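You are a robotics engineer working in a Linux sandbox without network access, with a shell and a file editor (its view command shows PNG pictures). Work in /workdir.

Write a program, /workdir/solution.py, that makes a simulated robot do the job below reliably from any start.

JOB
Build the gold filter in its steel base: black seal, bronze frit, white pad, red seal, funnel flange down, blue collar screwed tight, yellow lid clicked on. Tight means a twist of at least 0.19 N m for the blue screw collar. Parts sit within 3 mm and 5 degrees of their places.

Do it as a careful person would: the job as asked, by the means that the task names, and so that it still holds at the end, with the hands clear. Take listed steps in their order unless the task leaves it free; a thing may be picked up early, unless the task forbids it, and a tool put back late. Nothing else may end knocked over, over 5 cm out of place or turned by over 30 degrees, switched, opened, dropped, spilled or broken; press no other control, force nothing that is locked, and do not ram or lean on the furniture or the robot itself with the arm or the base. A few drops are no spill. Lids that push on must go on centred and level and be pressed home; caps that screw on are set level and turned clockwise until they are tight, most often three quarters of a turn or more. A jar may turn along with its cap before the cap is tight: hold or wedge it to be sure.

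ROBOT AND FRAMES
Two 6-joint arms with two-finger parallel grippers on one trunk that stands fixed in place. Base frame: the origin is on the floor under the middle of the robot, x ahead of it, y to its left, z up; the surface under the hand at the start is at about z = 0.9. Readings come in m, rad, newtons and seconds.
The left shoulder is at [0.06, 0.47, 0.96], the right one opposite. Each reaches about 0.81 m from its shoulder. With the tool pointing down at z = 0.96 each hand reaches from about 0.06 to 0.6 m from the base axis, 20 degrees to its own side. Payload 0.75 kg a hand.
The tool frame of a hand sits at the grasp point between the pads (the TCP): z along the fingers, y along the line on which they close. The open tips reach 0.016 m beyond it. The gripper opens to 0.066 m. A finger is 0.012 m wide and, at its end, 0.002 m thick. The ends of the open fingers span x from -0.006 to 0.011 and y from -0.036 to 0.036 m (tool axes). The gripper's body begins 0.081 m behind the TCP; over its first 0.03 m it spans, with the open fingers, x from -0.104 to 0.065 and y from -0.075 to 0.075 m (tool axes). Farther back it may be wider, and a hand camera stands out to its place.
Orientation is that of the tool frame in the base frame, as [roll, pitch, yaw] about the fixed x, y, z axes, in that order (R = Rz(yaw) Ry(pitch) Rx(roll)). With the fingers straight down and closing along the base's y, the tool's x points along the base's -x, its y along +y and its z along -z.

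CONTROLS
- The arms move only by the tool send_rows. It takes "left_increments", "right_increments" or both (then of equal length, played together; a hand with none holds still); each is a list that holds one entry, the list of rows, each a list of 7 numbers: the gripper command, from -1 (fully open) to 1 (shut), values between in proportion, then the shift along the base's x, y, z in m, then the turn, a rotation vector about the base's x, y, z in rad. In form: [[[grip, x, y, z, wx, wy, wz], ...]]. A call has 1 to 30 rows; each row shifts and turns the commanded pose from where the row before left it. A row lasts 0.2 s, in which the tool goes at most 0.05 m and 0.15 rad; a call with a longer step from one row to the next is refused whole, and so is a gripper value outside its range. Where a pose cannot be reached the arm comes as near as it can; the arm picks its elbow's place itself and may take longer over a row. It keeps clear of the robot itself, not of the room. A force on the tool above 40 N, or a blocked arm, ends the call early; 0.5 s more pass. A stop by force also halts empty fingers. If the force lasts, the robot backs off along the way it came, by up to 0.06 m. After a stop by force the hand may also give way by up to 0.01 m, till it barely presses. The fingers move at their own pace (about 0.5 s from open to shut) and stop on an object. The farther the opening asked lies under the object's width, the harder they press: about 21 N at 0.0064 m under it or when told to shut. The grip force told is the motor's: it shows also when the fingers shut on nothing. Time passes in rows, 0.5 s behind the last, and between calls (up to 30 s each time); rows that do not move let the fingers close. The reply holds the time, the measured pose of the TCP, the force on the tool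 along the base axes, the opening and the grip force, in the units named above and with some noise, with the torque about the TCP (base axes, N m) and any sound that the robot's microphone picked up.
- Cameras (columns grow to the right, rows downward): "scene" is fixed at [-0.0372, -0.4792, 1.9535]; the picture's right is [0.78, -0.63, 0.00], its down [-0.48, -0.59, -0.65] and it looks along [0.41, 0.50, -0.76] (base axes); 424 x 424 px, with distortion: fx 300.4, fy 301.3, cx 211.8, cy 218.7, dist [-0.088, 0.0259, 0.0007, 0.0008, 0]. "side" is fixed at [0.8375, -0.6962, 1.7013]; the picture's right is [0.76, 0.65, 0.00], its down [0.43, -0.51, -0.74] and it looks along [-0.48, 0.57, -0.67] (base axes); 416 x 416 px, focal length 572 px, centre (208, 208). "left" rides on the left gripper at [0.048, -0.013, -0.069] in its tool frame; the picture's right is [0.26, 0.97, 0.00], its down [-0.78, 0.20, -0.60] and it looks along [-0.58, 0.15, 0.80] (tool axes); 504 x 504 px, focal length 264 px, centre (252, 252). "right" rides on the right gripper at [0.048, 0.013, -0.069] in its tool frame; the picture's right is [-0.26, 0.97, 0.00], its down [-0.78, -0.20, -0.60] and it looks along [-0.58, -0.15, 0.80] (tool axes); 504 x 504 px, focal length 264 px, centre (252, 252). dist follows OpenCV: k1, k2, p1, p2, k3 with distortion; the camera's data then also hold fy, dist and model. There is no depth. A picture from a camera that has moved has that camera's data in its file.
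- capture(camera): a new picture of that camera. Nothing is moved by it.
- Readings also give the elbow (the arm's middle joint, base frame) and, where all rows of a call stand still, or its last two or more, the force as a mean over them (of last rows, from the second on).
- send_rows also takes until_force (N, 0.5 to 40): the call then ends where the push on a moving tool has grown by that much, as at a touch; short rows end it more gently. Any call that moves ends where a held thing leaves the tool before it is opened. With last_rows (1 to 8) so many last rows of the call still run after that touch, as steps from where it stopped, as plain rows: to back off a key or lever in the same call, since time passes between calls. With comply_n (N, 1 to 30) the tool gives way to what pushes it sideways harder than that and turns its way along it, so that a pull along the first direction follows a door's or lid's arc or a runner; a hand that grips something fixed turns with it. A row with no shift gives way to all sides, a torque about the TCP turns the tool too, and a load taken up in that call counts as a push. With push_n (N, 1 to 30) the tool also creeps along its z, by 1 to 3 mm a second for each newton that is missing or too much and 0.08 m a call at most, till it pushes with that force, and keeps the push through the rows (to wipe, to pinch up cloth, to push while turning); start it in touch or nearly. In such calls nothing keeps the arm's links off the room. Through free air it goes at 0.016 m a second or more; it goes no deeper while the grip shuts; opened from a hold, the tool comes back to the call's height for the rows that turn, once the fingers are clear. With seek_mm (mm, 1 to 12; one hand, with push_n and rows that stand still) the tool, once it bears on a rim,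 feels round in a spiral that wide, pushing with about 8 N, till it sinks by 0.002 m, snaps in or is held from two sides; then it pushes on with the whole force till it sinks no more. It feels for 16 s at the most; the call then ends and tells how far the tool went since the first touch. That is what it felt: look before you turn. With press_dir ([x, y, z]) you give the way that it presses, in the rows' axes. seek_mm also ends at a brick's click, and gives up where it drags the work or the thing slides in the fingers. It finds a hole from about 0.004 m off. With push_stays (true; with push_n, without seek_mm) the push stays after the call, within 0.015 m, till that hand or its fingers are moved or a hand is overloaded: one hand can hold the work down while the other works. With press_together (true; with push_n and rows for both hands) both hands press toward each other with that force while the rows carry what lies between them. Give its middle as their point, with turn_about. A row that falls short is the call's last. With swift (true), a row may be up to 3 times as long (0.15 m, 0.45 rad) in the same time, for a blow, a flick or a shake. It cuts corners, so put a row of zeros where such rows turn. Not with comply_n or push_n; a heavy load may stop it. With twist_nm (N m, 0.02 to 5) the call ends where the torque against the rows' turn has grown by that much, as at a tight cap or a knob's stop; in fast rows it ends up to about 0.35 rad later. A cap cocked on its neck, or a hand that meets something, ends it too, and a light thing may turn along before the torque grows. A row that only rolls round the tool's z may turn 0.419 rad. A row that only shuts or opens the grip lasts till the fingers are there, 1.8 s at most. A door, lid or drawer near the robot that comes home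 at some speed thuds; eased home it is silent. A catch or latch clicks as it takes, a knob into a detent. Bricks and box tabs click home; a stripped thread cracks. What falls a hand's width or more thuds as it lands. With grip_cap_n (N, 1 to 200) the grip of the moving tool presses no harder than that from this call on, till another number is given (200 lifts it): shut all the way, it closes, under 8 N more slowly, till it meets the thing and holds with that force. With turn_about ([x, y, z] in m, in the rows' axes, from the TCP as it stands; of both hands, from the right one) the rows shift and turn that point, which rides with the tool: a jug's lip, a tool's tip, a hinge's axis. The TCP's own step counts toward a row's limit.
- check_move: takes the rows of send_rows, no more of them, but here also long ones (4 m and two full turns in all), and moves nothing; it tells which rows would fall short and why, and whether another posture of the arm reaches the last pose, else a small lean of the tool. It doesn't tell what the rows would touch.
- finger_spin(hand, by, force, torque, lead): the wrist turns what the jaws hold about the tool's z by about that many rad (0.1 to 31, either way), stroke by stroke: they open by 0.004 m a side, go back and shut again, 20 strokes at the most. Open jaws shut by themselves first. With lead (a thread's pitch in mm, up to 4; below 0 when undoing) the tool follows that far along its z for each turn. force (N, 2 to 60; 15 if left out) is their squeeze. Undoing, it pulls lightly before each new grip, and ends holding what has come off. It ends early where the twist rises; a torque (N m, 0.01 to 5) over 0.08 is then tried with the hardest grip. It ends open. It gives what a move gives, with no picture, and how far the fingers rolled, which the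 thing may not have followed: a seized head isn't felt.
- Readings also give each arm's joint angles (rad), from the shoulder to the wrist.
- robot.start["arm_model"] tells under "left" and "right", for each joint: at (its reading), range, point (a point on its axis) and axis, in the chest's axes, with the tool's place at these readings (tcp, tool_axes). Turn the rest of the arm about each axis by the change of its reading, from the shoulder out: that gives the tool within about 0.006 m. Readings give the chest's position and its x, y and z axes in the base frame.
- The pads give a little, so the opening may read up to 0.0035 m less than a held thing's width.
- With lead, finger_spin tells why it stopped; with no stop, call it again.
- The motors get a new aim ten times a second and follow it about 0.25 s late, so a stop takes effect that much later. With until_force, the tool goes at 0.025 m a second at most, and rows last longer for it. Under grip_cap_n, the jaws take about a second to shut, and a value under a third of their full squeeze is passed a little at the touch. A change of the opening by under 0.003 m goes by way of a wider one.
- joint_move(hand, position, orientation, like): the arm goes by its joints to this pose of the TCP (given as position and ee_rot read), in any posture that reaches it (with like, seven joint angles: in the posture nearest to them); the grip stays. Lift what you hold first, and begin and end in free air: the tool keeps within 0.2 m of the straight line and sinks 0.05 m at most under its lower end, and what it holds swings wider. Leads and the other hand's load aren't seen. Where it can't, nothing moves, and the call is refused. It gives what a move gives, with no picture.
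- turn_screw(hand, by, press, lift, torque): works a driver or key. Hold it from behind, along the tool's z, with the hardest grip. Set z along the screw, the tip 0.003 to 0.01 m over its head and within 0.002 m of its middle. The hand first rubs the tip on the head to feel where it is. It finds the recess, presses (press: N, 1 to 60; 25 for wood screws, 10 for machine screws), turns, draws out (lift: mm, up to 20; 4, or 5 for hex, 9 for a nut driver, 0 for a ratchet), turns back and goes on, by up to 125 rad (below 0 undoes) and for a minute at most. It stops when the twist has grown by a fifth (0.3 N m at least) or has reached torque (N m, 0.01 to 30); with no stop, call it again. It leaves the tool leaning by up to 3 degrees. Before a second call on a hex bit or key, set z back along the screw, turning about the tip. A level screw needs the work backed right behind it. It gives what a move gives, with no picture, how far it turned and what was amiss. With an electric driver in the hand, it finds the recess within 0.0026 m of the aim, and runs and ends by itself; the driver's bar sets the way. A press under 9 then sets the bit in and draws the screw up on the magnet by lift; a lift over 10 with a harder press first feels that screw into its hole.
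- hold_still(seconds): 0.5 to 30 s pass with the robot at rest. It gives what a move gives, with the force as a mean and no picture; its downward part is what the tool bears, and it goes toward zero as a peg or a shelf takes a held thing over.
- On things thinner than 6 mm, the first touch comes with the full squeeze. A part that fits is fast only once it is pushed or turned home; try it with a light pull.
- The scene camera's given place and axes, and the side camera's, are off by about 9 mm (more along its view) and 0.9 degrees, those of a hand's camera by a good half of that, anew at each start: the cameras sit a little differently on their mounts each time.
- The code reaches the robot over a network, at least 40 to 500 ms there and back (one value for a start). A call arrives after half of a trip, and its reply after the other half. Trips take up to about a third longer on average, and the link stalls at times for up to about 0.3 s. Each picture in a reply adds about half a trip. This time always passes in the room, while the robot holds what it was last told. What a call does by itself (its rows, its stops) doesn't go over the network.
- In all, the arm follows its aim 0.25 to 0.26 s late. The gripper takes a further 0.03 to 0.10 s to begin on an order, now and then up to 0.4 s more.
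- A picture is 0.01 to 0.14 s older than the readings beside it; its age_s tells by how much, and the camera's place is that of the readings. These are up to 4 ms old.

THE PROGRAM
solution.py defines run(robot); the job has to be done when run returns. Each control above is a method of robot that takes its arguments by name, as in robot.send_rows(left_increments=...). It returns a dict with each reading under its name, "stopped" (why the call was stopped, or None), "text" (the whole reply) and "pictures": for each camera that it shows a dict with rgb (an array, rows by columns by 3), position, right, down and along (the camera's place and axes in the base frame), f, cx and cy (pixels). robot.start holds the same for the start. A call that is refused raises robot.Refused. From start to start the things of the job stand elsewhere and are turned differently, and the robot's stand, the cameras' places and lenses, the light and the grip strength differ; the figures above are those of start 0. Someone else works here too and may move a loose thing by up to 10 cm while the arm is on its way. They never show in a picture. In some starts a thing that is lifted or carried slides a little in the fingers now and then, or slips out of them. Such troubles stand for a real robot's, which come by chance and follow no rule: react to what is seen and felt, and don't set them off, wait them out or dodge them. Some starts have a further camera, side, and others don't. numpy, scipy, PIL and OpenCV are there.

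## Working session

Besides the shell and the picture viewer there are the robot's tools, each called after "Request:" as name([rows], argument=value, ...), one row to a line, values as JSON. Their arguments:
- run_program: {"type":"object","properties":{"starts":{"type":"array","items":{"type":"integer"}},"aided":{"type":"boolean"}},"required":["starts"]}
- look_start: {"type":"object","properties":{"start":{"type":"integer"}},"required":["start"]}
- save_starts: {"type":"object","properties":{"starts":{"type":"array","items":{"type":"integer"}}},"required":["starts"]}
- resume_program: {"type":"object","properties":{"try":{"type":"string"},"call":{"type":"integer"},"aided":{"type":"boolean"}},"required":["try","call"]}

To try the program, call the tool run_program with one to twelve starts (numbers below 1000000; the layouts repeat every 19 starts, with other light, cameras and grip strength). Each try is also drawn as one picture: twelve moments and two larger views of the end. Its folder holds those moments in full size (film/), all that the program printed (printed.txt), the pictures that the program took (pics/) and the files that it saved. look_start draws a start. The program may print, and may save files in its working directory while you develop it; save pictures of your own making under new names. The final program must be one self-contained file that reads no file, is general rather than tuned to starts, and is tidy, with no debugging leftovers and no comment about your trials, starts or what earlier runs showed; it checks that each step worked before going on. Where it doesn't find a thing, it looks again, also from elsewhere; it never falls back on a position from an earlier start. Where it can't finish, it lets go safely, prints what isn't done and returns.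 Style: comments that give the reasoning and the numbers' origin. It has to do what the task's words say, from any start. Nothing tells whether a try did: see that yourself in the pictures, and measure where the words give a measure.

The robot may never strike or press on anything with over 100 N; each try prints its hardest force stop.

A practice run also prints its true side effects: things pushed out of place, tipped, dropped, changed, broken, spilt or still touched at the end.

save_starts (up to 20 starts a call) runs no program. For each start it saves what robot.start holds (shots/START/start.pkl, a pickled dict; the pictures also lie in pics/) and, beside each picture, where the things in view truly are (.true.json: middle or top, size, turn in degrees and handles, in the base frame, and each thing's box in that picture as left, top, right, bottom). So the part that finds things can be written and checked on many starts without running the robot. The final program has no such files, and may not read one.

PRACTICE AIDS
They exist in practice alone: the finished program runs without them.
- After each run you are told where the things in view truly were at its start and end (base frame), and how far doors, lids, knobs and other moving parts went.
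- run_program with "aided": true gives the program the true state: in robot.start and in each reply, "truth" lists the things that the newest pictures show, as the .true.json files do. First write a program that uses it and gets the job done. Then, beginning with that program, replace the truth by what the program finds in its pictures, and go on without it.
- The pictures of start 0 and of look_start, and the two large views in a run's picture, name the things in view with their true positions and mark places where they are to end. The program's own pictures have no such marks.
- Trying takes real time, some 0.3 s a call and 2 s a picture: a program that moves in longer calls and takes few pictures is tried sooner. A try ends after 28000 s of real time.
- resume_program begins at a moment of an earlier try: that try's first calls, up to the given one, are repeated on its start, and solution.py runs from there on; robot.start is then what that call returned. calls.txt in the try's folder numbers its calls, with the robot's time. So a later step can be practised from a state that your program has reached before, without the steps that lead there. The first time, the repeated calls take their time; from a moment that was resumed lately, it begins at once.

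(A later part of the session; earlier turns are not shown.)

```bash
cd /workdir; cat src/f_job.py
```

```text
# ---------------------------------------------------------------- finding, picking and carrying

RIM, WELL_FLOOR = 60 * MM, 44 * MM           # heights on the base
SEARCH_ORDER = COLOURFUL + ("black seal", "base", "white pad", "funnel")     # the surest first
VIEWING = BENCH + 0.21           # from this height a hand's camera takes in about 0.4 m of the bench
# Further views, as (y, the hand's tilt in degrees): along the bench, and towards its back and its front.
VIEWS = [(0.02, 20), (0.2, 15), (-0.07, 20), (-0.26, 15), (-0.18, 28), (-0.34, 0), (-0.1, -5), (0.1, -5), (0.12, 28), (0.26, 5)]

# For each part: the height at which it is gripped, its width there, the point of the tool that goes there,
# and the squeeze (N). The discs are taken by the very tips, which cannot follow them into the well.
GRIPS = {name: (SHAPES[name].height / 2, 37 * MM, np.array([4.5, 0, 13]) * MM, 8) for name in DISCS}
GRIPS["funnel"] = (42 * MM, 40 * MM, np.array([3.5, 0, 10]) * MM, 20)
GRIPS["collar"] = (10 * MM, 57 * MM, np.array([3.5, 0, 11]) * MM, 20)
GRIPS["lid"] = (8 * MM, 47 * MM, np.array([4.5, 0, 12.5]) * MM, 20)
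TIP_MIDDLE, TIP_CORNER = np.array([(3.5, 0, 16), (7.5, 0, 16)]) * MM      # a tilted fingertip is lowest at its corner
TILTS = np.arange(0, 53, 4) * DEG            # of the hand; beyond these, its camera would come down on the bench


def block(x, y, z):
    """Points all over a box with these bounds (mm), at most 15 mm apart."""
    steps = [np.linspace(low, high, int((high - low) / 15) + 2) for low, high in (x, y, z)]
    return np.stack(np.meshgrid(*steps), -1).reshape(-1, 3) * MM


# Points to keep clear of things: the open fingers, their rail, the cameras' brackets across it, and the wrist.
HAND = np.vstack([finger_points(np.linspace(a, b, 8), side, FULL_OPENING)
                  for side in (1, -1) for a, b in ((TIP_OUTER, (26, 40, -55)), (TIP_FAR, (-30, 38, -62)))]
                 + [block((-40, 35), (-75, 75), (-125, -81)), block((-104, 65), (-30, 30), (-125, -81)),
                    block((-45, 45), (-40, 40), (-190, -140))])


class Handler:
    """Finding, picking and carrying."""

    def __init__(self, robot):
        self.robot = robot
        self.right, self.left = Arm(robot, "right"), Arm(robot, "left")
        self.arms = [self.right, self.left]
        self.world = World(self.arms)
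        self.things = self.world.things
        self.base = self.things["base"]
        self.arm = None                  # the one at work
        self.picture = None              # its latest
        self.source = None               # where the held part was taken from, and the hand's heading there
        self.tilt = None                 # the hand's tilt
        self.post = None                 # the corner of the hood that the hands must stay clear of
        self.searches = 0

    # -- looking

    def look(self, *things, **options):
        """Takes a picture and tracks these parts in it. Returns which of them were seen."""
        self.picture = self.arm.capture()
        self.world.prepare(self.arm, self.picture)
        return [self.track(thing, **options) for thing in things]

    def measure(self, thing, **options):
        return self.world.measure(self.arm, self.picture, thing, **options)

    def track(self, thing, **options):
        return self.world.track(self.arm, self.picture, thing, **options)

    def take_stock(self, picture):
        """Tracks or discovers every loose part in a view from above."""
        self.picture = picture
        self.world.prepare(self.arm, picture)
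        for name in SEARCH_ORDER:
            thing = self.things[name]
            if thing.holder is None and not (thing.known and self.track(thing, in_view=0.7)):
                self.world.discover(self.arm, picture, thing)

    def view_from(self, y, tilt):
        self.call(self.left if y > 0 else self.right)
        self.rise()
        axes = tool_axes(0, tilt * DEG)
        # Each search looks from another height than the one before, so that glare and clutter fall elsewhere.
        height = VIEWING - 0.025 * (self.searches % 3)
        self.arm.go(self.raised(np.array([0.33, y, height]), axes, self.cruise(), 0.25), axes)

    def survey(self):
        for y in (-0.16, 0.1):
            self.view_from(y, 10)
            arm = self.arm
            picture = arm.capture(at_rest=True)
            first = Picture(self.robot.start["pictures"][arm.side], arm.last_seen_from, picture.opening)
            arm.mount = fit_mount([picture, first], *arm.given_mount)
            self.take_stock(first)
            self.take_stock(picture)
            arm.bench = find_bench(picture)[0]
        self.post = find_post(picture)
        self.sweep(list(self.things.values()), VIEWS)

    def sweep(self, wanted, views):
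        """Looks over the bench from one place after another until these parts are found."""
        for view in views:
            if all(thing.known for thing in wanted):
                return
            self.view_from(*view)
            self.take_stock(self.arm.capture())
        self.searches += 1

    def find_again(self, thing):
        """Looks for a lost part near the hand first, then all over the bench. Returns whether it was found."""
        y = np.clip(self.arm.pose()[0][1], -0.3, 0.25)
        self.sweep([thing], [(y, 10), (y, -8)] + sorted(VIEWS, key=lambda view: abs(view[0] - y)))
        return thing.known

    # -- getting about

    def held(self):
        return next((thing for thing in self.things.values() if thing.holder is self.arm), None)

    def cruise(self):
        """The tool's height for crossing the bench: what hangs lowest stays 35 mm over the tallest part."""
        standing = [thing for thing in self.things.values() if thing.known and thing.holder not in self.arms]
        tallest = max([BENCH + RIM] + [thing.pose()[0][2] + thing.shape.height for thing in standing])
        hang = self.arm.pose()[0][2] - self.held().pose()[0][2] if self.held() else 0
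        return tallest + 0.035 + max(hang, 0.02)

    def park(self):
        place = np.array([0.24, 0.38 if self.arm is self.left else -0.38, BENCH + 0.24])
        self.rise()
        self.arm.go(place, tool_axes(self.arm.heading(place), 0))

    def arms_by_readiness(self):
        return sorted(self.arms, key=lambda arm: arm is not self.arm)

    def call(self, arm):
        """One arm works at a time; the other waits at its side."""
        if self.arm is not arm:
            self.arm = self.left if arm is self.right else self.right
            self.park()
            self.arm = arm

    def raised(self, place, axes, height, bend=0.5):
        """The tool's place at this height over another, drawn in towards the shoulder till the elbow has this bend."""
        inward = unit((self.arm.shoulder - place) * (1, 1, 0))
        for back in np.arange(0, 0.2, 0.01):
            above = np.r_[place[:2], max(height, place[2])] + inward * back
            joints = self.arm.solve(above, axes, near=self.arm.posture(above, axes))
            if joints is not None and joints[ELBOW] > bend:
                return above
        raise Setback(f"the {self.arm.side} arm cannot get above {np.round(place, 3)}")

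    def way_up(self):
        """The stops from here to the height for crossing, straight up at first."""
        (place, axes), cruise = self.arm.pose(), self.cruise()
        return [(self.raised(place, axes, height), axes) for height in (min(place[2] + 0.04, cruise), cruise)
                if place[2] < cruise - 0.01]

    def through(self, stops, pace=0.03):
        path = []
        for stop in stops:
            path += self.arm.line(*stop, pace=pace, start=path[-1] if path else None)
        self.arm.follow(path)

    def rise(self):
        self.through(self.way_up())

    def travel(self, place, axes, height):
        """Over everything to the given height above a pose of the tool."""
        goal = self.raised(place, axes, height)
        stops = [(goal, axes)]
        if flat(goal - self.arm.pose()[0]) > 0.03:
            stops = self.way_up() + [(self.raised(place, axes, self.cruise()), axes)] + stops
        self.through(stops)

    # -- planning a grip

    def assembly(self):
        return [thing for thing in self.things.values() if self.base in (thing, thing.holder)]

    def clearance(self, place, axes, but):
        """How far the hand stays from the other parts and the hood's post at this pose."""
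        points = place + HAND @ axes.T
        least = 1.0 if self.post is None else (self.post - points[:, :2]).max(1).min()
        for thing in self.things.values():
            if thing.known and thing not in but:
                at = thing.pose()[0]
                # The base's spout stands out to 72 mm, in a direction that is not tracked.
                for radius, top in ([(0.072, 0.018), (0.05, 0.028), (0.024, RIM)] if thing is self.base
                                    else [(thing.shape.radius, thing.shape.height)]):
                    beside, over = np.linalg.norm((points - at)[:, :2], axis=1) - radius, points[:, 2] - at[2] - top
                    least = min(least, np.maximum(beside, over).min())
        return least

    def strain(self, arm, places, axes, point, but):
        """What speaks against bringing a point of the tool to these places, which lie over one another."""
        postures = [arm.solve(place, axes, point, arm.posture(place, axes)) for place in places]
        bend = min(0 if joints is None else joints[ELBOW] for joints in postures)
        # An elbow bent by 0.55 rad has 2 cm of reach in hand; under 0.85 rad, fine moves grow coarse.
        if bend < 0.55:
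            return np.inf
        place = places[0] - axes @ point
        bumps = sum(flat(at - place) < 0.04 and angle(turned[:, 1], axes[:, 1]) < 25 * DEG for at, turned in arm.bumps)
        return 1.5 * max(0, 0.85 - bend) + 100 * max(0, 0.015 - self.clearance(place, axes, but)) + 2 * bumps

    def best_heading(self, arm, places, tilt, point, but, lie=np.eye(3)):
        """(cost, heading) for bringing a point of the tool to these places, with the hand leaning as the part does."""
        best = (np.inf, None)
        for swerve in np.array([0, 15, -15, 30, -30, 50, -50, 75, -75]) * DEG:
            if abs(swerve) / 4 < best[0]:
                heading = arm.heading(places[0]) + swerve
                axes = lie @ tool_axes(heading, tilt)
                # Across a slope, the lower finger would meet the bench.
                cost = abs(swerve) / 4 + 3 * abs(axes[2, 1]) + self.strain(arm, places, axes, point, but)
                if cost < best[0]:
                    best = (cost, heading)
        return best

    def heading_at_base(self, arm, thing, tilt, heights):
        height, _, point, _ = GRIPS[thing.name]
        places = [self.base.pose((0, 0, z + height))[0] for z in heights]
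        return self.best_heading(arm, places, tilt, point, self.assembly() + [thing])

    def plan(self, thing, heights):
        """Arm, tilt and heading to pick a part with, so that its underside can then be at these heights over the base.

        The part has to stay level, so the tilt that the farther of the two places needs holds for both.
        """
        height, _, point, _ = GRIPS[thing.name]
        source = thing.pose((0, 0, height))[0]
        best = (np.inf, None)
        for arm in self.arms:
            for tilt in TILTS:
                cost = tilt + 2 * tilt ** 2 + (arm is not self.arm) * 0.05
                if cost < best[0]:
                    cost += self.heading_at_base(arm, thing, tilt, heights)[0]
                if cost < best[0]:
                    extra, heading = self.best_heading(arm, [source, source + UP * 0.03], tilt, point, [thing], thing.lie())
                    if cost + extra < best[0]:
                        best = (cost + extra, (arm, tilt, heading))
        if best[1] is None:
            raise Trouble(f"neither arm reaches both the {thing.name} and the base")
        return best[1]

    # -- picking

    def approach(self, thing, heights):
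        """Brings an open hand over a part, ready for the grip. Returns its heading and its axes."""
        height, _, point, _ = GRIPS[thing.name]
        arm, self.tilt, heading = self.plan(thing, heights)
        axes = thing.lie() @ tool_axes(heading, self.tilt)
        self.call(arm)
        arm.grip = OPEN
        place = thing.pose((0, 0, height))[0]
        self.travel(place - axes @ point, axes, place[2] + 0.08)
        return heading, axes

    def study(self, thing, heights):
        """Finds how a fallen part leans. In any one picture, its mirror image about the line of sight fits as well."""
        def merit(fit):
            elsewhere = np.mean([search(picture, thing.shape, fit.place, fit.axes, 10, 0.015)[0] for picture in pictures])
            return fit.merit() + elsewhere + 0.1 * (angle(fit.axes[:, 2], UP) < 6 * DEG)     # most things fall flat

        pictures = [self.picture]
        thing.axes = np.eye(3)
        for _ in range(2):
            self.approach(thing, heights)
            self.look()
            self.world.put(thing, thing.place, np.eye(3), 5 * MM, 5 * MM, 20 * DEG)
            fit = max((self.measure(thing, tilts=[tilt]) for tilt in ANY_TILT), key=merit)
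            self.world.accept(self.arm, self.picture, fit)
            pictures.append(self.picture)
        thing.may_lean = False

    def pick(self, thing, heights):
        """Takes a part up, with a grip that can bring it to these heights over the base."""
        height, width, point, squeeze = GRIPS[thing.name]

        def target():
            if not self.look(thing)[0]:
                thing.lose()
                raise Setback("it is not where it was")
            return thing.pose((0, 0, height))[0]

        if thing.may_lean:
            self.study(thing, heights)
        heading, axes = self.approach(thing, heights)
        arm, lean = self.arm, angle(thing.axes[:, 2], UP)
        top = UP * (thing.shape.height - height + thing.shape.radius * np.sin(lean))
        self.world.doubt(thing, 1 * MM, 0.3 * MM, 0.2 * DEG)
        arm.go(target() + top + UP * 0.02, axes, point, pace=0.02)
        place = target()
        fallen = thing.name in DISCS and abs(thing.place[2] - BENCH - PEDESTAL) > 4 * MM and lean < 15 * DEG
        if fallen:
            point = TIP_CORNER
        arm.settle(place + top + UP * 0.012, axes, point, 1.5 * MM, 5 * MM)
        arm.go(place, axes, point, pace=0.008)
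        for _ in range(4):
            place = target()
            miss = place - arm.pose(point)[0]
            if flat(miss) < 1.2 * MM and abs(miss[2]) < (1.0 if thing.name in DISCS else 2.0) * MM:
                break
            arm.settle(place, axes, point, 1.0 * MM, 0.9 * MM)
        if fallen:
            # Off its post, a disc leaves no room under it: the tips have to rest on what it lies on.
            arm.press(2, 2)
        self.source = (thing.place, heading)
        arm.set_grip(SHUT, grip_cap_n=squeeze)
        if not arm.holds(width):
            thing.lose()
            raise Setback("the fingers missed it")
        arm.width = width
        # The fingers draw the part into their middle.
        at, turned = arm.pose()
        drawn = turned[:, 1] * ((place - at) @ turned[:, 1])
        self.world.put(thing, thing.place - drawn, thing.axes, 1 * MM, 1 * MM, 3 * DEG, arm)
        arm.shift(UP * 0.025, pace=0.008)
        self.look()
        self.check_hold(thing)

    def check_hold(self, thing):
        """Finds the part in the fingers, in the latest picture. It may have slid or pivoted between the pads.

        A slide along the line of sight hardly spoils the old pose's fit, so both guesses are always tried.
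        """
        world = self.world
        self.picture.unmask()            # the camera looks between the fingers, so they hide nothing that they hold
        world.doubt(thing, 0.15 * MM, 0.15 * MM, 0.4 * DEG)
        stayed, sure = self.measure(thing), world.P.copy()
        world.doubt(thing, 3 * MM, 3 * MM, 8 * DEG)
        pivot = thing.axes[1, :2]
        fit = self.measure(thing, tilts=[pivot * turn * DEG for turn in (0, 8, -8, 16, -16)])
        slid = fit.support >= stayed.support and np.linalg.norm(fit.place - stayed.place) > 1.5 * MM
        if stayed.support > fit.support - 0.1 and stayed.surprise < 4 and not slid:
            fit, world.P = stayed, sure
        # A third of a seal's edges lie black on black and may not show at all.
        if fit.support < 0.42 or fit.in_view < 0.15:
            raise Setback("it is not seen in the fingers")
        world.accept(self.arm, self.picture, fit)

    def level_axes(self, thing, heading):
        """The tool's axes that set the held part's axis upright, along the base's."""
        axes = tool_axes(heading, self.tilt)
        return rot(swing(axes @ thing.axes[:, 2], self.base.axes[:, 2])) @ axes

    def put_back(self, thing):
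        """Sets the held part down where it was taken from. It may have slid in the fingers, so this goes by touch."""
        place, heading = self.source
        axes = self.level_axes(thing, heading)
        self.travel(place - axes @ thing.place, axes, place[2] - (axes @ thing.place)[2] + 0.025)
        self.arm.settle(place + UP * 0.008, axes, thing.place, 1.5 * MM, 3 * MM)
        self.arm.press(2)
        self.arm.set_grip(OPEN)
```

```bash
cd /workdir; cat src/g_steps.py; cat dev/tail.py; cat dev/all.py; cat dev/z4.py
```

```text
# ---------------------------------------------------------------- the steps

# Heights of each part's underside over the bench when it is in place. The four discs make a stack of 12 mm
# on the well's floor; the funnel's spigot stands on that; the collar's ledge closes on the flange.
SEATS = dict(zip(DISCS, WELL_FLOOR + np.cumsum([0] + [SHAPES[name].height for name in DISCS])))
SEATS.update({"funnel": 56 * MM, "collar": 50 * MM, "lid": 108 * MM})
FUNNEL_TOP = 116 * MM
LEDGE = 16 * MM                  # from the collar's underside up to its ledge
COLLAR_LEAN = 5 * DEG            # at 8 degrees the ledge, 4 mm thick, would wedge on the tube
READS_HIGH = 1.2 * MM            # from above, the base's rounded edges make it seem this much lower than it is
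THREAD_TOP = 54 * MM             # where the collar rests before it is turned
THREAD = 720 * DEG               # two turns of 2 mm from there to its seat; the twist builds up over the last 25 degrees
TIGHT = 0.19                     # N m, from the task
TWIST_FRICTION = 0.11            # N m: about the most that the wrist reads while the collar turns freely

# The lowest height to which the hand brings each part, and the height that the part has to get over first.
WAYS_IN = {name: (RIM, RIM + 4 * MM) for name in DISCS}
WAYS_IN.update({"funnel": (SEATS["funnel"], RIM), "collar": (THREAD_TOP, FUNNEL_TOP), "lid": (SEATS["lid"], FUNNEL_TOP)})


class Job(Handler):
    """The seven parts, in their order. Each is picked, set on the base, and then checked and made fast."""

    def __init__(self, robot):
        super().__init__(robot)
        self.funnel = self.things["funnel"]
        self.turned = 0.0                # how far the collar has been screwed on

    def over_base(self, thing):
        """The part's place in the frame of the base, and its tilt against it."""
        place, axes = thing.pose()
        return (place - self.base.place) @ self.base.axes, angle(axes[:, 2], self.base.axes[:, 2])

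    def height(self, thing):
        return self.over_base(thing)[0][2]

    def look_at_work(self, but=None):
        """Tracks the base, the tall parts on it and the part in the hand."""
        standing = [thing for thing in self.assembly() if thing.name not in DISCS and thing is not but]
        if not any(self.look(*standing, in_view=0.12)):
            self.world.doubt(self.base, 6 * MM, 0, 0)
            fit = max((self.measure(thing) for thing in standing), key=lambda fit: fit.merit(in_view=0.12))
            # From some sides steel shows faint edges: a poor fit counts if this wider search leads to the same place.
            if fit.merit(in_view=0.12) < (0.43 if flat(fit.correction) < 2 * MM else 0.6):
                self.base.lose()
                raise Setback("the base is not where it was")
            self.world.accept(self.arm, self.picture, fit)
        if self.held():
            self.check_hold(self.held())

    def carry(self, thing, heights):
        """Brings the held part over the base, to the upper of these heights. Returns the hand's heading."""
        self.call(thing.holder)
        heading = self.heading_at_base(self.arm, thing, self.tilt, heights)[1]
        if heading is None:
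            raise Setback("this grip does not reach the base")
        axes = self.level_axes(thing, heading)
        above = self.base.pose((0, 0, heights[1] + 0.02))[0] - axes @ thing.place
        self.travel(above, axes, above[2])
        self.world.doubt(self.base, 1 * MM, 0.2 * MM, 0.1 * DEG)
        self.look_at_work()
        self.hover(thing, heading, self.base, heights[1] - 3 * MM, 3 * MM, 5 * MM)
        return heading

    def hover(self, thing, heading, guide, height, sideways, upright, lean=0.0):
        """Holds the part at this height on the axis of the guide (base or funnel), as checked in a picture.

        A lean lowers the side that is nearer to the arm.
        """
        def target():
            return guide.pose((0, 0, height - (0 if guide is self.base else self.height(guide))))[0]

        for _ in range(5):
            axes = self.level_axes(thing, heading) @ rot([0, -lean, 0])
            self.arm.settle(target(), axes, thing.place, 0.8 * sideways, 0.8 * upright)
            self.look_at_work()
            miss = target() - thing.pose()[0]
            if flat(miss) < sideways and abs(miss[2]) < upright:
                return

    def sink(self, thing, goal):
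        """Lowers the held part past this height. Where it catches, it feels for the way under a light push."""
        self.arm.shift(UP * (goal - 2 * MM - self.height(thing)), pace=0.003)
        for options in (None, {}, {"seek_mm": 2.5}, {"seek_mm": 4}):
            if options is not None:
                self.arm.press(8 if options else 5, 5, **options)
            self.world.doubt(thing, 0.3 * MM, 0.5 * MM, 1 * DEG)
            self.look_at_work()
            if self.height(thing) < goal:
                return True
        return False

    def expect(self, thing, height, looseness=1):
        """Takes a part to be on the base at this height. The doubts are those of its play there, times the looseness."""
        doubts = looseness * np.array([0.7 * MM, 1.5 * MM, 1.5 * DEG])
        self.world.put(thing, *self.base.pose((0, 0, height)), *doubts, self.base)

    def let_go(self, thing, height):
        self.arm.set_grip(OPEN)
        self.expect(thing, height)

    def stand_back(self):
        """Takes the open hand up and back, so that its camera has the whole work in view."""
        place, axes = self.arm.pose()
        if place[2] < self.cruise() + 0.03:
            stops = [self.raised(place + step, axes, 0, 0.25) for step in (UP * 0.015, (UP - axes[:, 2]) * 0.025)]
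            self.through([(stop, axes) for stop in stops], 0.01)

    def inspect(self, thing, heights):
        """Finds a tall part on the base, near one of these heights. Returns its height and whether it is true."""
        def merit(guess):
            self.expect(thing, *guess)
            return self.measure(thing).merit(in_view=0.2) - 0.015 * guess[1]

        for _ in range(3):
            self.stand_back()
            self.look_at_work(but=thing)
            self.expect(thing, *max([(height, looseness) for height in heights for looseness in (1, 4)], key=merit))
            # Halfway between the support of a part that is there and of the base's own edges.
            if self.track(thing, in_view=0.2, support=0.58 if thing.shape.clear else 0.72):
                place, tilt = self.over_base(thing)
                return place[2] - READS_HIGH, flat(place) < 2.5 * MM and tilt < 4 * DEG
        thing.lose()
        raise Setback("it is not on the base")

    def take_off(self, thing, why):
        """Counts a part that sits badly as loose, so that it is picked from where it is and set on anew."""
        self.world.put(thing, *thing.pose(), 0.5 * MM, 0.5 * MM, 1 * DEG)
        raise Setback(why)

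    def reach_over(self, point):
        """Brings the fingertips 30 mm over a point of the base's frame. Returns their lowest point and the hand's axes."""
        places = [self.base.pose(point + UP * over)[0] for over in (0, 0.03)]
        for arm in self.arms_by_readiness():
            for tilt in TILTS:
                tips = TIP_CORNER if tilt > 5 * DEG else TIP_MIDDLE
                heading = self.best_heading(arm, places, tilt, tips, self.assembly())[1]
                if heading is not None:
                    axes = tool_axes(heading, tilt)
                    self.call(arm)
                    self.travel(places[1] - axes @ tips, axes, 0)
                    return tips, axes
        raise Setback("the base is out of reach")

    def poke(self, point, force, drag=None):
        """Presses the shut fingertips down at a point of the base's frame, and may drag them on from there."""
        tips, axes = self.reach_over(point)
        arm = self.arm
        self.look_at_work()
        arm.set_grip(SHUT, grip_cap_n=200)
        arm.settle(self.base.pose(point + UP * 0.012)[0], axes, tips, 1 * MM, 3 * MM)
        arm.go(self.base.pose(point + UP * 0.002)[0], axes, tips, pace=0.003)
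        arm.press(force, 10)
        place = arm.pose(tips)[0]
        if drag is not None and place[2] > self.base.pose((0, 0, RIM - 3 * MM))[0][2]:
            arm.go(place + drag, axes, tips, pace=0.002, **pushing(4))
        arm.shift(UP * 0.03, pace=0.01)
        arm.set_grip(OPEN)

    # -- discs

    def set_disc(self, thing, heading):
        """The fingers do not fit into the well beside a disc, so it is let go just over the rim."""
        corners = np.vstack([finger_points([TIP_NEAR, TIP_FAR], side, self.arm.opening) for side in (1, -1)])
        overhang = max(0, -((corners - thing.place) @ thing.axes[:, 2]).min())
        self.hover(thing, heading, self.base, RIM + overhang + 2.5 * MM, 0.9 * MM, 1.8 * MM)
        self.let_go(thing, SEATS[thing.name])

    def lie_of(self, thing):
        """The best fit of a disc in the well, lying flat or leaning on the rim; None if it is not there.

        It cannot jam farther down, for even its diagonal is shorter than the well is wide.
        """
        seat, radius = SEATS[thing.name], thing.shape.radius
        poses = [(0, UP * seat, np.eye(3))]
        for turn in np.arange(0, 360, 30) * DEG:
            for overhang in np.array([0, 3, 8]) * MM:
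                side = rot(UP * turn)[:, 0]
                axes = rot(np.cross(side, UP) * np.arcsin((RIM - seat) / (2 * radius - overhang)))
                poses.append((0.05, side * 20 * MM + UP * RIM - axes @ side * (radius - overhang), axes))
        walls = [(self.base.shape, *self.base.pose())]
        doubt = np.diag(np.repeat([0.8 * MM, 2 * DEG], [3, 2]) ** 2)
        # Bare steel may mirror something dark, so the black seal has to show its edges as well as its colour.
        best = (0.5 if thing.name == "black seal" else 0, None)
        for handicap, place, axes in poses:
            place, axes = self.base.pose(place)[0], self.base.axes @ axes
            colour = face_colour(self.picture, thing.shape, place, axes, walls)
            # The well's shade may darken the disc.
            if colour is not None and any(in_range(colour - self.arm.bench + (shade, 0, 0), thing.shape) for shade in (0, 0.5)):
                fit = Fit(self.picture, thing.shape.sunk, place, axes, doubt, np.zeros(5), walls, 1)
                best = max(best, (fit.support - 0.03 * fit.surprise - handicap, fit), key=lambda item: item[0])
        return best[1]

    def secure_disc(self, thing):
        """A leaning disc is pressed down at its high edge, and drawn off the rim."""
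        unseen = 0
        for force in (6, 8, 10, 12, 12, 12):
            self.stand_back()
            self.look_at_work()
            fit = self.lie_of(thing)
            if fit is None:
                unseen += 1
                if unseen == 2:
                    thing.lose()
                    raise Setback("it is not in the well")
                continue
            normal = fit.axes[:, 2] @ self.base.axes
            if angle(normal, UP) < 4.5 * DEG:
                return
            uphill = unit(UP - normal * normal[2])
            top = (fit.place - self.base.place) @ self.base.axes + normal * thing.shape.height
            self.poke(top + uphill * 16 * MM, force, drag=unit(uphill * (1, 1, 0)) * -15 * MM)
        print(f"{thing.name}: may still lean a little; the funnel's seat will tell")

    # -- funnel

    def set_funnel(self, thing, heading):
        for _ in range(3):
            self.hover(thing, heading, self.base, RIM + 5 * MM, 0.9 * MM, 2 * MM)
            if self.sink(thing, RIM - 1 * MM):
                self.arm.press(6, 5)
                self.let_go(thing, SEATS["funnel"])
                return
        raise Setback("it does not go into the well")

    def secure_funnel(self, thing):
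        height, true = self.inspect(thing, [SEATS["funnel"], RIM])
        # On the rim, or on a disc that is askew, it would stand 4 mm high.
        if height > SEATS["funnel"] + 2.2 * MM or not true:
            self.take_off(thing, "it does not stand in the well")

    # -- collar

    def thread_on(self, collar, heading):
        """Brings the collar's ledge over the funnel's top. Returns whether it got past.

        The skirt has 3.7 mm of play round the tube, but the ledge only 0.5 mm, and feeling for the way
        would drag the loose funnel along. So the collar leans: its low side passes the tube with room
        to spare, and is drawn up against it on the way down, which leaves all the play to the high side.
        """
        self.hover(collar, heading, self.funnel, FUNNEL_TOP - LEDGE + 6 * MM, 0.8 * MM, 2 * MM, COLLAR_LEAN)
        top, outward = self.funnel.pose((0, 0, self.funnel.shape.height))[0], rot(UP * heading)[:, 0]
        ledge = collar.place + collar.axes[:, 2] * LEDGE
        leaning, level = self.arm.pose()[1], self.level_axes(collar, heading)
        self.through([(top + (outward * out - UP * down) * MM, axes, ledge)
                      for out, down, axes in ((-1.5, 2, leaning), (1.5, 6, leaning), (0.5, 11, level))], 0.002)
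        self.world.doubt(self.funnel, 0.4 * MM, 0, 1 * DEG)
        self.look_at_work()
        return self.height(collar) < FUNNEL_TOP - LEDGE - 1.5 * MM

    def set_collar(self, thing, heading):
        self.hover(thing, heading, self.funnel, FUNNEL_TOP + 7 * MM, 1.5 * MM, 3 * MM, COLLAR_LEAN)
        if not any(self.thread_on(thing, heading) for _ in range(8)):
            raise Setback("it does not go over the funnel")
        # The tube guides it over the neck better than the soft arm does.
        self.hover(thing, heading, self.base, RIM + 4 * MM, 1 * MM, 3 * MM)
        self.let_go(thing, THREAD_TOP)

    def stroke_range(self, centre, point):
        """The arm and the least tilt with which a hand can swing widely round the collar, and the ends of that swing."""
        for tilt in TILTS:
            for arm in self.arms_by_readiness():
                middle = arm.heading(centre)
                for half in np.array([45, 40, 35, 30]) * DEG:
                    if all(np.isfinite(self.strain(arm, [centre], tool_axes(middle + end, tilt), point, self.assembly()))
                           for end in (half, -half)):
                        return arm, tilt, middle + half, middle - half
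        raise Trouble("the collar is out of reach for turning")

    def facing(self):
        """The hand's heading, from its closing line."""
        across = self.arm.pose()[1][:, 1]
        return np.arctan2(-across[0], across[1])

    def arc(self, turn, centre, point, step, start=None):
        """Joint readings that turn the hand about the base's axis, with a point of the tool at this centre."""
        path = [self.arm.joints if start is None else start]
        axes = self.arm.true(path[0])[1]
        for share in np.linspace(0, 1, int(abs(turn) / step) + 2)[1:]:
            path += self.arm.line(centre, rot(self.base.axes[:, 2] * turn * share) @ axes, point, start=path[-1])[-1:]
< truncated lines 282-318 >
...  self.take_off(collar, "it is stuck on the funnel")
        centre = collar.pose((0, 0, height))[0]
        arm, tilt, first, last = self.stroke_range(centre, point)
        axes = tool_axes(first, tilt)
        self.call(arm)
        self.travel(centre - axes @ point, axes, centre[2] + 0.06)
        twists = []
        while True:
            self.grip_collar(collar, axes)
            self.stroke(last, twists)
            arm.set_grip(OPEN)
            self.world.doubt(self.base, 2 * MM, 0.1 * MM, 0.1 * DEG)
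            self.world.doubt(collar, 0.3 * MM, 2 * MM, 1 * DEG)
            if tight(twists) or self.turned > THREAD + 120 * DEG:
                break
            # The hand turns back above the collar, where its fingers are 13 mm clear of the tube.
            centre = arm.pose(point)[0] + UP * 0.022
            lift = arm.line(centre, arm.pose()[1], point, pace=0.012)
            arm.follow(lift + self.arc(first - self.facing(), centre, point, 0.1, lift[-1]))
        height, true = self.inspect(collar, [SEATS["collar"], THREAD_TOP, RIM])
        if not (tight(twists) and true and height < SEATS["collar"] + 2.5 * MM):
            # The count of turns is no longer to be trusted: from here on, feel for the end all the way.
            self.turned = THREAD - 50 * DEG
            raise Setback("it is not screwed home")
        print(f"collar: turned by {self.turned / DEG:.0f} degrees, twist {max(twists):.2f} N m")

    # -- lid

    def clicked(self):
        return any("snap" in line or "click" in line for arm in self.arms for line in arm.heard)

    def set_lid(self, thing, heading):
        for arm in self.arms:
            arm.heard.clear()
        for _ in range(3):
            self.hover(thing, heading, self.funnel, FUNNEL_TOP + 5 * MM, 0.7 * MM, 2 * MM)
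            if self.sink(thing, FUNNEL_TOP - 2 * MM):
                # It clicks at 10 to 20 N. The pads bear 15 N at most without sliding; the fingertips can do the rest.
                self.arm.press(12)
                self.let_go(thing, SEATS["lid"])
                return
        raise Setback("it does not go onto the funnel")

    def secure_lid(self, thing):
        for force in (20, 26, None):
            height, true = self.inspect(thing, [SEATS["lid"], FUNNEL_TOP - 4 * MM, FUNNEL_TOP])
            # Before the click it stands only 1 mm high, so without that sound it is pressed as hard as is safe.
            if true and height < SEATS["lid"] + 2.5 * MM and (self.clicked() or force is None):
                return
            if not true or force is None:
                self.take_off(thing, "it does not click on")
            self.poke(UP * (height + thing.shape.height), force)

    # -- all of it

    def recover(self, thing):
        """Frees the hand after a setback, unless it is only the base that has to be looked for."""
        if thing.holder is not self.arm:
            self.arm.set_grip(OPEN)
        elif self.arm.width is None:
            self.arm.set_grip(OPEN)
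            thing.lose()
        elif flat(self.over_base(thing)[0]) < 0.01 and self.height(thing) < WAYS_IN[thing.name][1] - 4 * MM:
            self.let_go(thing, SEATS[thing.name])
        elif self.base.known:
            self.put_back(thing)
            thing.lose()

    def locate(self, thing):
        """Looks for the base and for a part, if they are lost. A part that is not on the bench may be on the base."""
        if not self.base.known and not self.find_again(self.base):
            raise Setback("the base is not to be seen")
        if not thing.known and not (self.find_again(thing) and flat(self.over_base(thing)[0]) > 0.015):
            self.expect(thing, SEATS[thing.name])
            self.reach_over(UP * (WAYS_IN[thing.name][1] - 0.01))

    def install(self, thing):
        set_on, secure = {"funnel": (self.set_funnel, self.secure_funnel), "collar": (self.set_collar, self.secure_collar),
                          "lid": (self.set_lid, self.secure_lid)}.get(thing.name, (self.set_disc, self.secure_disc))
        lowest, entry = WAYS_IN[thing.name]
        heights = (lowest, entry + 0.02)
        for attempt in range(8):
            try:
                if attempt:
                    self.recover(thing)
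                self.locate(thing)
                if thing.holder is None:
                    self.pick(thing, heights)
                if thing.holder is not self.base:
                    set_on(thing, self.carry(thing, heights))
                secure(thing)
                return
            except Setback as setback:
                print(f"{thing.name}: {setback}; trying again")
        raise Trouble(f"the {thing.name} could not be put in place")

    def finish(self):
        """Sets down what a hand still holds, and takes the hands clear."""
        for thing in self.things.values():
            if thing.holder in self.arms and thing.holder.width is not None:
                self.call(thing.holder)
                self.put_back(thing)
        self.arm.set_grip(OPEN)
        self.park()


def tight(twists):
    """The joints stick and slip, so one high reading proves little: it takes three, or two if one is twice the need."""
    firm = [twist for twist in twists if twist > TIGHT + TWIST_FRICTION]
    return len(firm) >= 3 or (len(firm) == 2 and max(firm) > 2 * TIGHT + TWIST_FRICTION)


def run(robot):
    job = Job(robot)
    waiting = list(SEATS)
    try:
        job.survey()
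        while waiting:
            job.install(job.things[waiting[0]])
            waiting.pop(0)
    except (Trouble, Setback) as trouble:
        print(f"Stopped: {trouble}. Not done: {', '.join(waiting)}.")
    try:
        job.finish()
    except (Trouble, Setback) as trouble:
        print(f"The hand could not be parked: {trouble}.")

# ================================================================ development harness
import pickle as _pk, os as _os, sys as _sys, time as _time, traceback as _tb
np.set_printoptions(precision=3, suppress=True, linewidth=200)
TN={"base":"steel filter base","black seal":"black seal","bronze frit":"bronze frit","white pad":"white filter pad","red seal":"red seal","funnel":"clear filter funnel","collar":"blue screw collar","lid":"yellow funnel lid"}
_DETAIL=[]
def detail(*a): _DETAIL.append(' '.join(map(str,a)))
_print=print
def print(*a,**k):
    detail(*a); _print(*a,**k)
class Proxy:
    def __init__(s, robot, first=0):
        s.robot, s.start, s.n, s.log, s.truth, s.clock = robot, robot.start, first, [], {}, 0; s.Refused = robot.Refused
    def __getattr__(s, name):
        def f(**k):
            r = getattr(s.robot, name)(**k); s.n += 1
            if r.get('truth'): s.truth = {t['name']: t for t in r['truth']}
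            if name != 'capture':
                s.clock = r.get('clock')
                s.log.append((s.n, name, k, {a: b for a, b in r.items() if a not in ('pictures', 'truth')}))
                L = r['text'].split('\n'); i = max(j for j, l in enumerate(L) if l.startswith('chest axes'))
                side = 'left' if 'left_increments' in k else 'right'
                detail('   [%d]' % s.n, name, side[0], len(k.get(side + '_increments', [[]])[0]), {a: b for a, b in k.items() if 'incr' not in a and a not in ('press_dir', 'turn_about')} or '', 'p', r[side + '_position'], 'F', r[side + '_wrist_force'], 'Mz', r[side + '_moment'][2], 'w', r[side + '_gripper_width'], *L[i + 1:])
            return r
        return f
def snapshot(job):
    w = job.world
    return dict(P=w.P.copy(), working=job.arm and job.arm.side,
        arms={a.side: {k: (list(v) if isinstance(v, list) else v) for k, v in vars(a).items() if k not in ('robot',)} | {'reply': None} for a in job.arms},
        things={n: {k: (v.copy() if isinstance(v, np.ndarray) else v) for k, v in vars(t).items() if k not in ('shape',)} | dict(holder=None if t.holder is None else getattr(t.holder, 'side', 'base')) for n, t in w.things.items()},
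        extra={k: v for k, v in vars(job).items() if (isinstance(v, (int, float, str, bool, dict, set)) or k in ('source', 'post')) and k != 'things'})
def restore(job, s):
    job.world.P = s['P'].copy(); A = {a.side: a for a in job.arms}; A['base'] = job.base; A[None] = None
    job.arm = A[s['working']]; vars(job).update(s['extra'])
    for k, v in s['arms'].items(): vars(A[k]).update(v)
    for n, t in s['things'].items(): vars(job.things[n]).update(t, holder=A[t['holder']])
def true_place(truth, name):
    t = truth.get(TN[name])
    if not t: return None
    c = np.array(t['centre'], float)
    if name == 'base': y = np.radians(t['yaw']); c[:2] -= 0.011 * np.array([-np.sin(y), np.cos(y)])
    return c
def harness(robot, cls, resume=None):
    px = Proxy(robot)
    if resume:
        ck = _pk.load(open('/workdir/runs/' + resume[0] + '/marks.pkl', 'rb')); start0 = ck['start']; m = ck[resume[1]]
        px.start = start0; job = cls(px); restore(job, m['state']); px.n = m['n']; job.kw = m['kw']
    else: start0 = robot.start; job = cls(px)
    marks = {'start': start0}; looks = []
    def mark(name, **kw):
        while name in marks: name += '+'
        marks[name] = dict(n=px.n, state=snapshot(job), kw=kw); detail('MARK', repr(name), 'call', px.n, 't', px.clock, kw)
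    job.mark = mark
    W = job.world; prep, meas = W.prepare, W.measure
    def prepare(arm, p):
        looks.append(dict(n=px.n, side=arm.side, jpg=cv2.imencode('.png', p.raw['rgb'])[1], cam={k: p.raw[k] for k in ('f', 'cx', 'cy')}, joints=p.joints, opening=p.opening, state=snapshot(job), fits=[], truth=px.truth))
        prep(arm, p)
    def measure(arm, p, thing, **k):
        f = meas(arm, p, thing, **k)
        if k.get('tilts') is not None and len(k['tilts']) == 1 and 'hint' not in k: return f
        if f.in_view > 0:
            L = Outline(p, W.laden(thing), f.place, f.axes, W.others(thing))
            looks[-1]['fits'].append(dict(name=thing.name, pixels=L.pixels, groups=L.groups, support=f.support, in_view=f.in_view, surprise=f.surprise, corr=f.correction, place=f.place, axes=f.axes, eye=p.eye, cam=p.axes))
        extra = ''
        if thing.holder is not None and job.base.known:
            o, t = job.over_base(thing); extra = 'over %s %.1f' % ((o * 1000).round(1), t / DEG)
        t = px.truth.get(TN[thing.name]); b = true_place(px.truth, 'base')
        if t and thing.holder is not None and b is not None: extra += ' TRUE %s tilt %s' % (((true_place(px.truth, thing.name) - b + UP * (0.03 - thing.shape.height / 2)) * 1000).round(0), t['tilt'])
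        elif t: extra += ' TRUE %s yaw %s tilt %s' % (t['centre'], t['yaw'], t['tilt'])
        detail('  [%d] L%d %s %-11s view %.2f sup %.2f surp %.1f' % (px.n, len(looks) - 1, arm.side[0], thing.name, f.in_view, f.support, f.surprise), (f.correction[:3] * 1000).round(1), (f.correction[3:] / DEG).round(1), extra)
        return f
    W.prepare, W.measure = prepare, measure
    init = Picture.__init__
    def pinit(s, data, *a): init(s, data, *a); s.raw = data
    Picture.__init__ = pinit
    def wrap(name, before=None, after=None):
        fn = getattr(job, name)
        def g(*a, **k):
            if before: before(*a)
            r = fn(*a, **k)
            if after: after(r, *a)
            return r
        setattr(job, name, g)
    wrap('install', lambda t: mark(t.name))
    wrap('carry', lambda t, *a: mark('carry ' + t.name), lambda r, t, *a: mark('above ' + t.name, heading=r))
    for n in ('disc', 'funnel', 'collar', 'lid'): wrap('secure_' + n, lambda t: mark('secure ' + t.name))
    wrap('recover', lambda t: mark('recover ' + t.name))
    wrap('stroke', None, lambda r, last, tw: detail('STROKE', round(job.turned / DEG), tw))
    def well(r, t):
        looks[-1]['well'] = t.name; tt = px.truth.get(TN[t.name]); b = true_place(px.truth, 'base')
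        lean = r and round(angle(r.axes[:, 2], job.base.axes[:, 2]) / DEG, 1)
        (detail if r is not None and lean < 3 and not (tt and tt['tilt'] > 2) else print)('WELL', t.name, 'L%d' % (len(looks) - 1), lean, r and round(r.support, 2), tt and b is not None and ('TRUE', ((true_place(px.truth, t.name) - b + UP * (0.03 - t.shape.height / 2)) * 1000).round(0), tt['tilt']))
    wrap('lie_of', None, well)
    was = {}
    def slid(r, t):
        d = (t.place - was['p']) * 1000; a = angle(t.axes[:, 2], was['a']) / DEG
        if (np.linalg.norm(d) > 2.5 or a > 6) and was['sd'] < 0.9: print('SLID', t.name, 'call', px.n, d.round(1), round(a))
    wrap('check_hold', lambda t: was.update(p=t.place.copy(), a=t.axes[:, 2].copy(), sd=np.sqrt(job.world.P[t.index[0], t.index[0]]) * 1000), slid)
    wrap('plan', None, lambda r, t, *a: detail('PLAN', t.name, r[0].side, 'tilt', round(r[1] / DEG), 'heading', round(r[2] / DEG)))
    wrap('let_go', lambda t, *a: detail('LET GO', t.name, (job.over_base(t)[0] * 1000).round(1), round(job.over_base(t)[1] / DEG, 1)))
    def finish():
        Picture.__init__ = init
        _pk.dump(marks, open('marks.pkl', 'wb')); _pk.dump(dict(looks=looks, calls=px.log, start=start0), open('log.pkl', 'wb'))
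        open('detail.txt', 'w').write('\n'.join(_DETAIL) + '\n')
    return job, px, finish
def guarded(robot, body, resume=None):
    job, px, finish = harness(robot, Job, resume); t = _time.process_time()
    try: body(job, px)
    except Exception: print(_tb.format_exc()[-700:])
    finally: print('cpu %.0f' % (_time.process_time() - t)); finish()
def rest(job, first):
    names = list(SEATS)
    for n in names[names.index(first):]: job.install(job.things[n])
    job.finish()
_run = run
def run(robot):
    def body(job, px):
        cls = globals()['Job']; globals()['Job'] = lambda r: job
        try: _run(px)
        finally: globals()['Job'] = cls
    guarded(robot, body)
def run(robot):
    "staged drops from a low lift, a little off the source"
    def body(job, px):
        rng = np.random.default_rng(int(robot.start['pictures']['left']['rgb'].sum()))
        job.survey(); carry = job.carry; done = set()
        def carry2(t, hs):
            if t.name not in done:
                done.add(t.name); arm = job.arm; a = rng.uniform(0, 6.28)
                arm.shift(np.array([np.cos(a), np.sin(a), 0]) * rng.uniform(0, 0.022) + UP * rng.uniform(-0.005, 0.025)); at = t.pose()[0]
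                px.send_rows(**{arm.side + '_increments': [[[grip_for(arm.opening + 0.006), 0, 0, 0, 0, 0, 0]] * 3]})
                px.capture(camera='scene'); tt = px.truth.get(TN[t.name])
                print('DROP', t.name, at.round(2), '->', tt and (tt['centre'], tt['tilt']))
                arm.width = None; raise Setback('staged')
            return carry(t, hs)
        job.carry = carry2
        st = job.study
        def study(t, hs):
            st(t, hs); tt = px.truth.get(TN[t.name]); print('STUDY', t.name, round(angle(t.axes[:, 2], UP) / DEG), tt and tt['tilt'])
        job.study = study
        for n in SEATS: job.install(job.things[n])
        job.finish()
    guarded(robot, body)
```

```bash
cd /workdir; sed -n 275,325p src/g_steps.py; grep -n "MARK 'lid" runs/038_start66/detail.txt; awk '/MARK .secure lid/,0' runs/038_start66/detail.txt | cut -c1-220 | head -40; grep -n heard runs/038_start66/detail.txt | cut -c1-260 | tail -5
```

```text
    def arc(self, turn, centre, point, step, start=None):
        """Joint readings that turn the hand about the base's axis, with a point of the tool at this centre."""
        path = [self.arm.joints if start is None else start]
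        axes = self.arm.true(path[0])[1]
        for share in np.linspace(0, 1, int(abs(turn) / step) + 2)[1:]:
            path += self.arm.line(centre, rot(self.base.axes[:, 2] * turn * share) @ axes, point, start=path[-1])[-1:]
        return path[1:]

    def grip_collar(self, collar, axes):
        """Comes down round the collar from just over it, and takes it with the hardest grip: it must not slide."""
        arm = self.arm
        height, width, point, _ = GRIPS["collar"]
        self.look_at_work()
        centre = self.base.pose((0, 0, self.height(collar) + height))[0]
        arm.settle(centre + UP * 0.02, axes, point, 2 * MM, 5 * MM)
        arm.go(centre, axes, point, pace=0.008)
        arm.settle(centre, axes, point, 1 * MM, 2.5 * MM)
        arm.set_grip(SHUT, grip_cap_n=200)
        if not arm.holds(width):
            raise Setback("the fingers missed it")

    def stroke(self, last, twists):
        """Turns the collar clockwise up to the hand's last heading, and notes the twist near the thread's end.

        A push of 5 N starts the thread, and lets the base's friction hold 0.5 N m instead of 0.3.
        """
        arm, point = self.arm, GRIPS["collar"][2]
        free = THREAD - 50 * DEG - self.turned
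        while not tight(twists) and self.facing() > last + 5 * DEG:
            before, centre = self.facing(), arm.pose(point)[0]
            if free > 10 * DEG:
                arm.follow(self.arc(-min(free, before - last), centre, point, 0.1), twist_nm=0.3, **pushing(5))
                free = 0
            else:
                arm.send(arm.rows([arm.joints] + self.arc(-6 * DEG, centre, point, 2.1 * DEG)), **pushing(5))
                twists.append(arm.reply[arm.side + "_moment"][2])
            self.turned += before - self.facing()

    def secure_collar(self, collar):
        height, _, point, _ = GRIPS["collar"]
        resting = THREAD_TOP - (THREAD_TOP - SEATS["collar"]) * min(self.turned / THREAD, 1)
        if self.inspect(collar, [resting, RIM, FUNNEL_TOP - LEDGE, FUNNEL_TOP])[0] > RIM + 5 * MM:
            self.take_off(collar, "it is stuck on the funnel")
        centre = collar.pose((0, 0, height))[0]
        arm, tilt, first, last = self.stroke_range(centre, point)
        axes = tool_axes(first, tilt)
        self.call(arm)
        self.travel(centre - axes @ point, axes, centre[2] + 0.06)
        twists = []
        while True:
774:MARK 'lid' call 524 t 983.8 {}
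MARK 'secure lid' call 576 t 1074.3 {}
   [577] send_rows r 7  p [0.4774, -0.0185, 1.0615] F [3.0, 2.4, -1.1] Mz -0.03 w 0.066
  [578] L148 r base        view 0.25 sup 0.96 surp 0.3 [-0.1  0.1 -0.1] [0. 0.]  TRUE [0.477, 0.004, 0.93] yaw 61.0 tilt 0
  [578] L148 r funnel      view 0.24 sup 0.85 surp 1.1 [-0.1  0.2 -0.2] [-0.1 -0. ] over [ 0.4 -0.4 56.7] 0.4 TRUE [ 0. -1. 56.] tilt 0
  [578] L148 r collar      view 0.44 sup 0.99 surp 0.7 [-0.1 -0.1 -0. ] [ 0. -0.] over [-0.4 -0.3 50.8] 0.6 TRUE [ 0. -1. 50.] tilt 0
  [578] L148 r lid         view 1.00 sup 0.97 surp 1.8 [0.8 0.  2. ] [-0.3  0.6] over [ -0.  -0. 108.] 0.0 TRUE [  0.  -1. 109.] tilt 0
  [578] L148 r lid         view 1.00 sup 0.97 surp 0.5 [0.8 0.  2. ] [-0.3  0.6] over [ -0.  -0. 108.] 0.0 TRUE [  0.  -1. 109.] tilt 0
  [578] L148 r lid         view 1.00 sup 0.98 surp 1.6 [ 0.7 -0.  -1.9] [-0.3  0.6] over [  0.  -0. 112.] 0.0 TRUE [  0.  -1. 109.] tilt 0
  [578] L148 r lid         view 1.00 sup 0.97 surp 0.4 [ 0.8  0.1 -2. ] [-0.3  0.6] over [  0.  -0. 112.] 0.0 TRUE [  0.  -1. 109.] tilt 0
  [578] L148 r lid         view 1.00 sup 0.98 surp 3.8 [ 0.6 -0.1 -5.7] [-0.3  0.6] over [  0.  -0. 116.] 0.0 TRUE [  0.  -1. 109.] tilt 0
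  [578] L148 r lid         view 1.00 sup 0.97 surp 1.0 [ 0.8  0.1 -6. ] [-0.3  0.6] over [  0.  -0. 116.] 0.0 TRUE [  0.  -1. 109.] tilt 0
  [578] L148 r lid         view 1.00 sup 0.98 surp 1.6 [ 0.7 -0.  -1.9] [-0.3  0.6] over [  0.  -0. 112.] 0.0 TRUE [  0.  -1. 109.] tilt 0
   [579] send_rows r 1  p [0.4773, -0.0185, 1.0625] F [3.3, 2.0, -0.3] Mz 0.0 w 0.066
   [580] send_rows r 3  p [0.4769, -0.0195, 1.0725] F [-3.9, -5.2, -3.2] Mz -0.01 w 0.066
   [581] send_rows r 16  p [0.2348, -0.3802, 1.155] F [1.9, 0.9, 2.5] Mz -0.03 w 0.066
cpu 44
857:   [576] send_rows r 1  p [0.4869, -0.0073, 1.0274] F [-2.8, -3.1, -1.8] Mz -0.01 w 0.066 heard: snap
```

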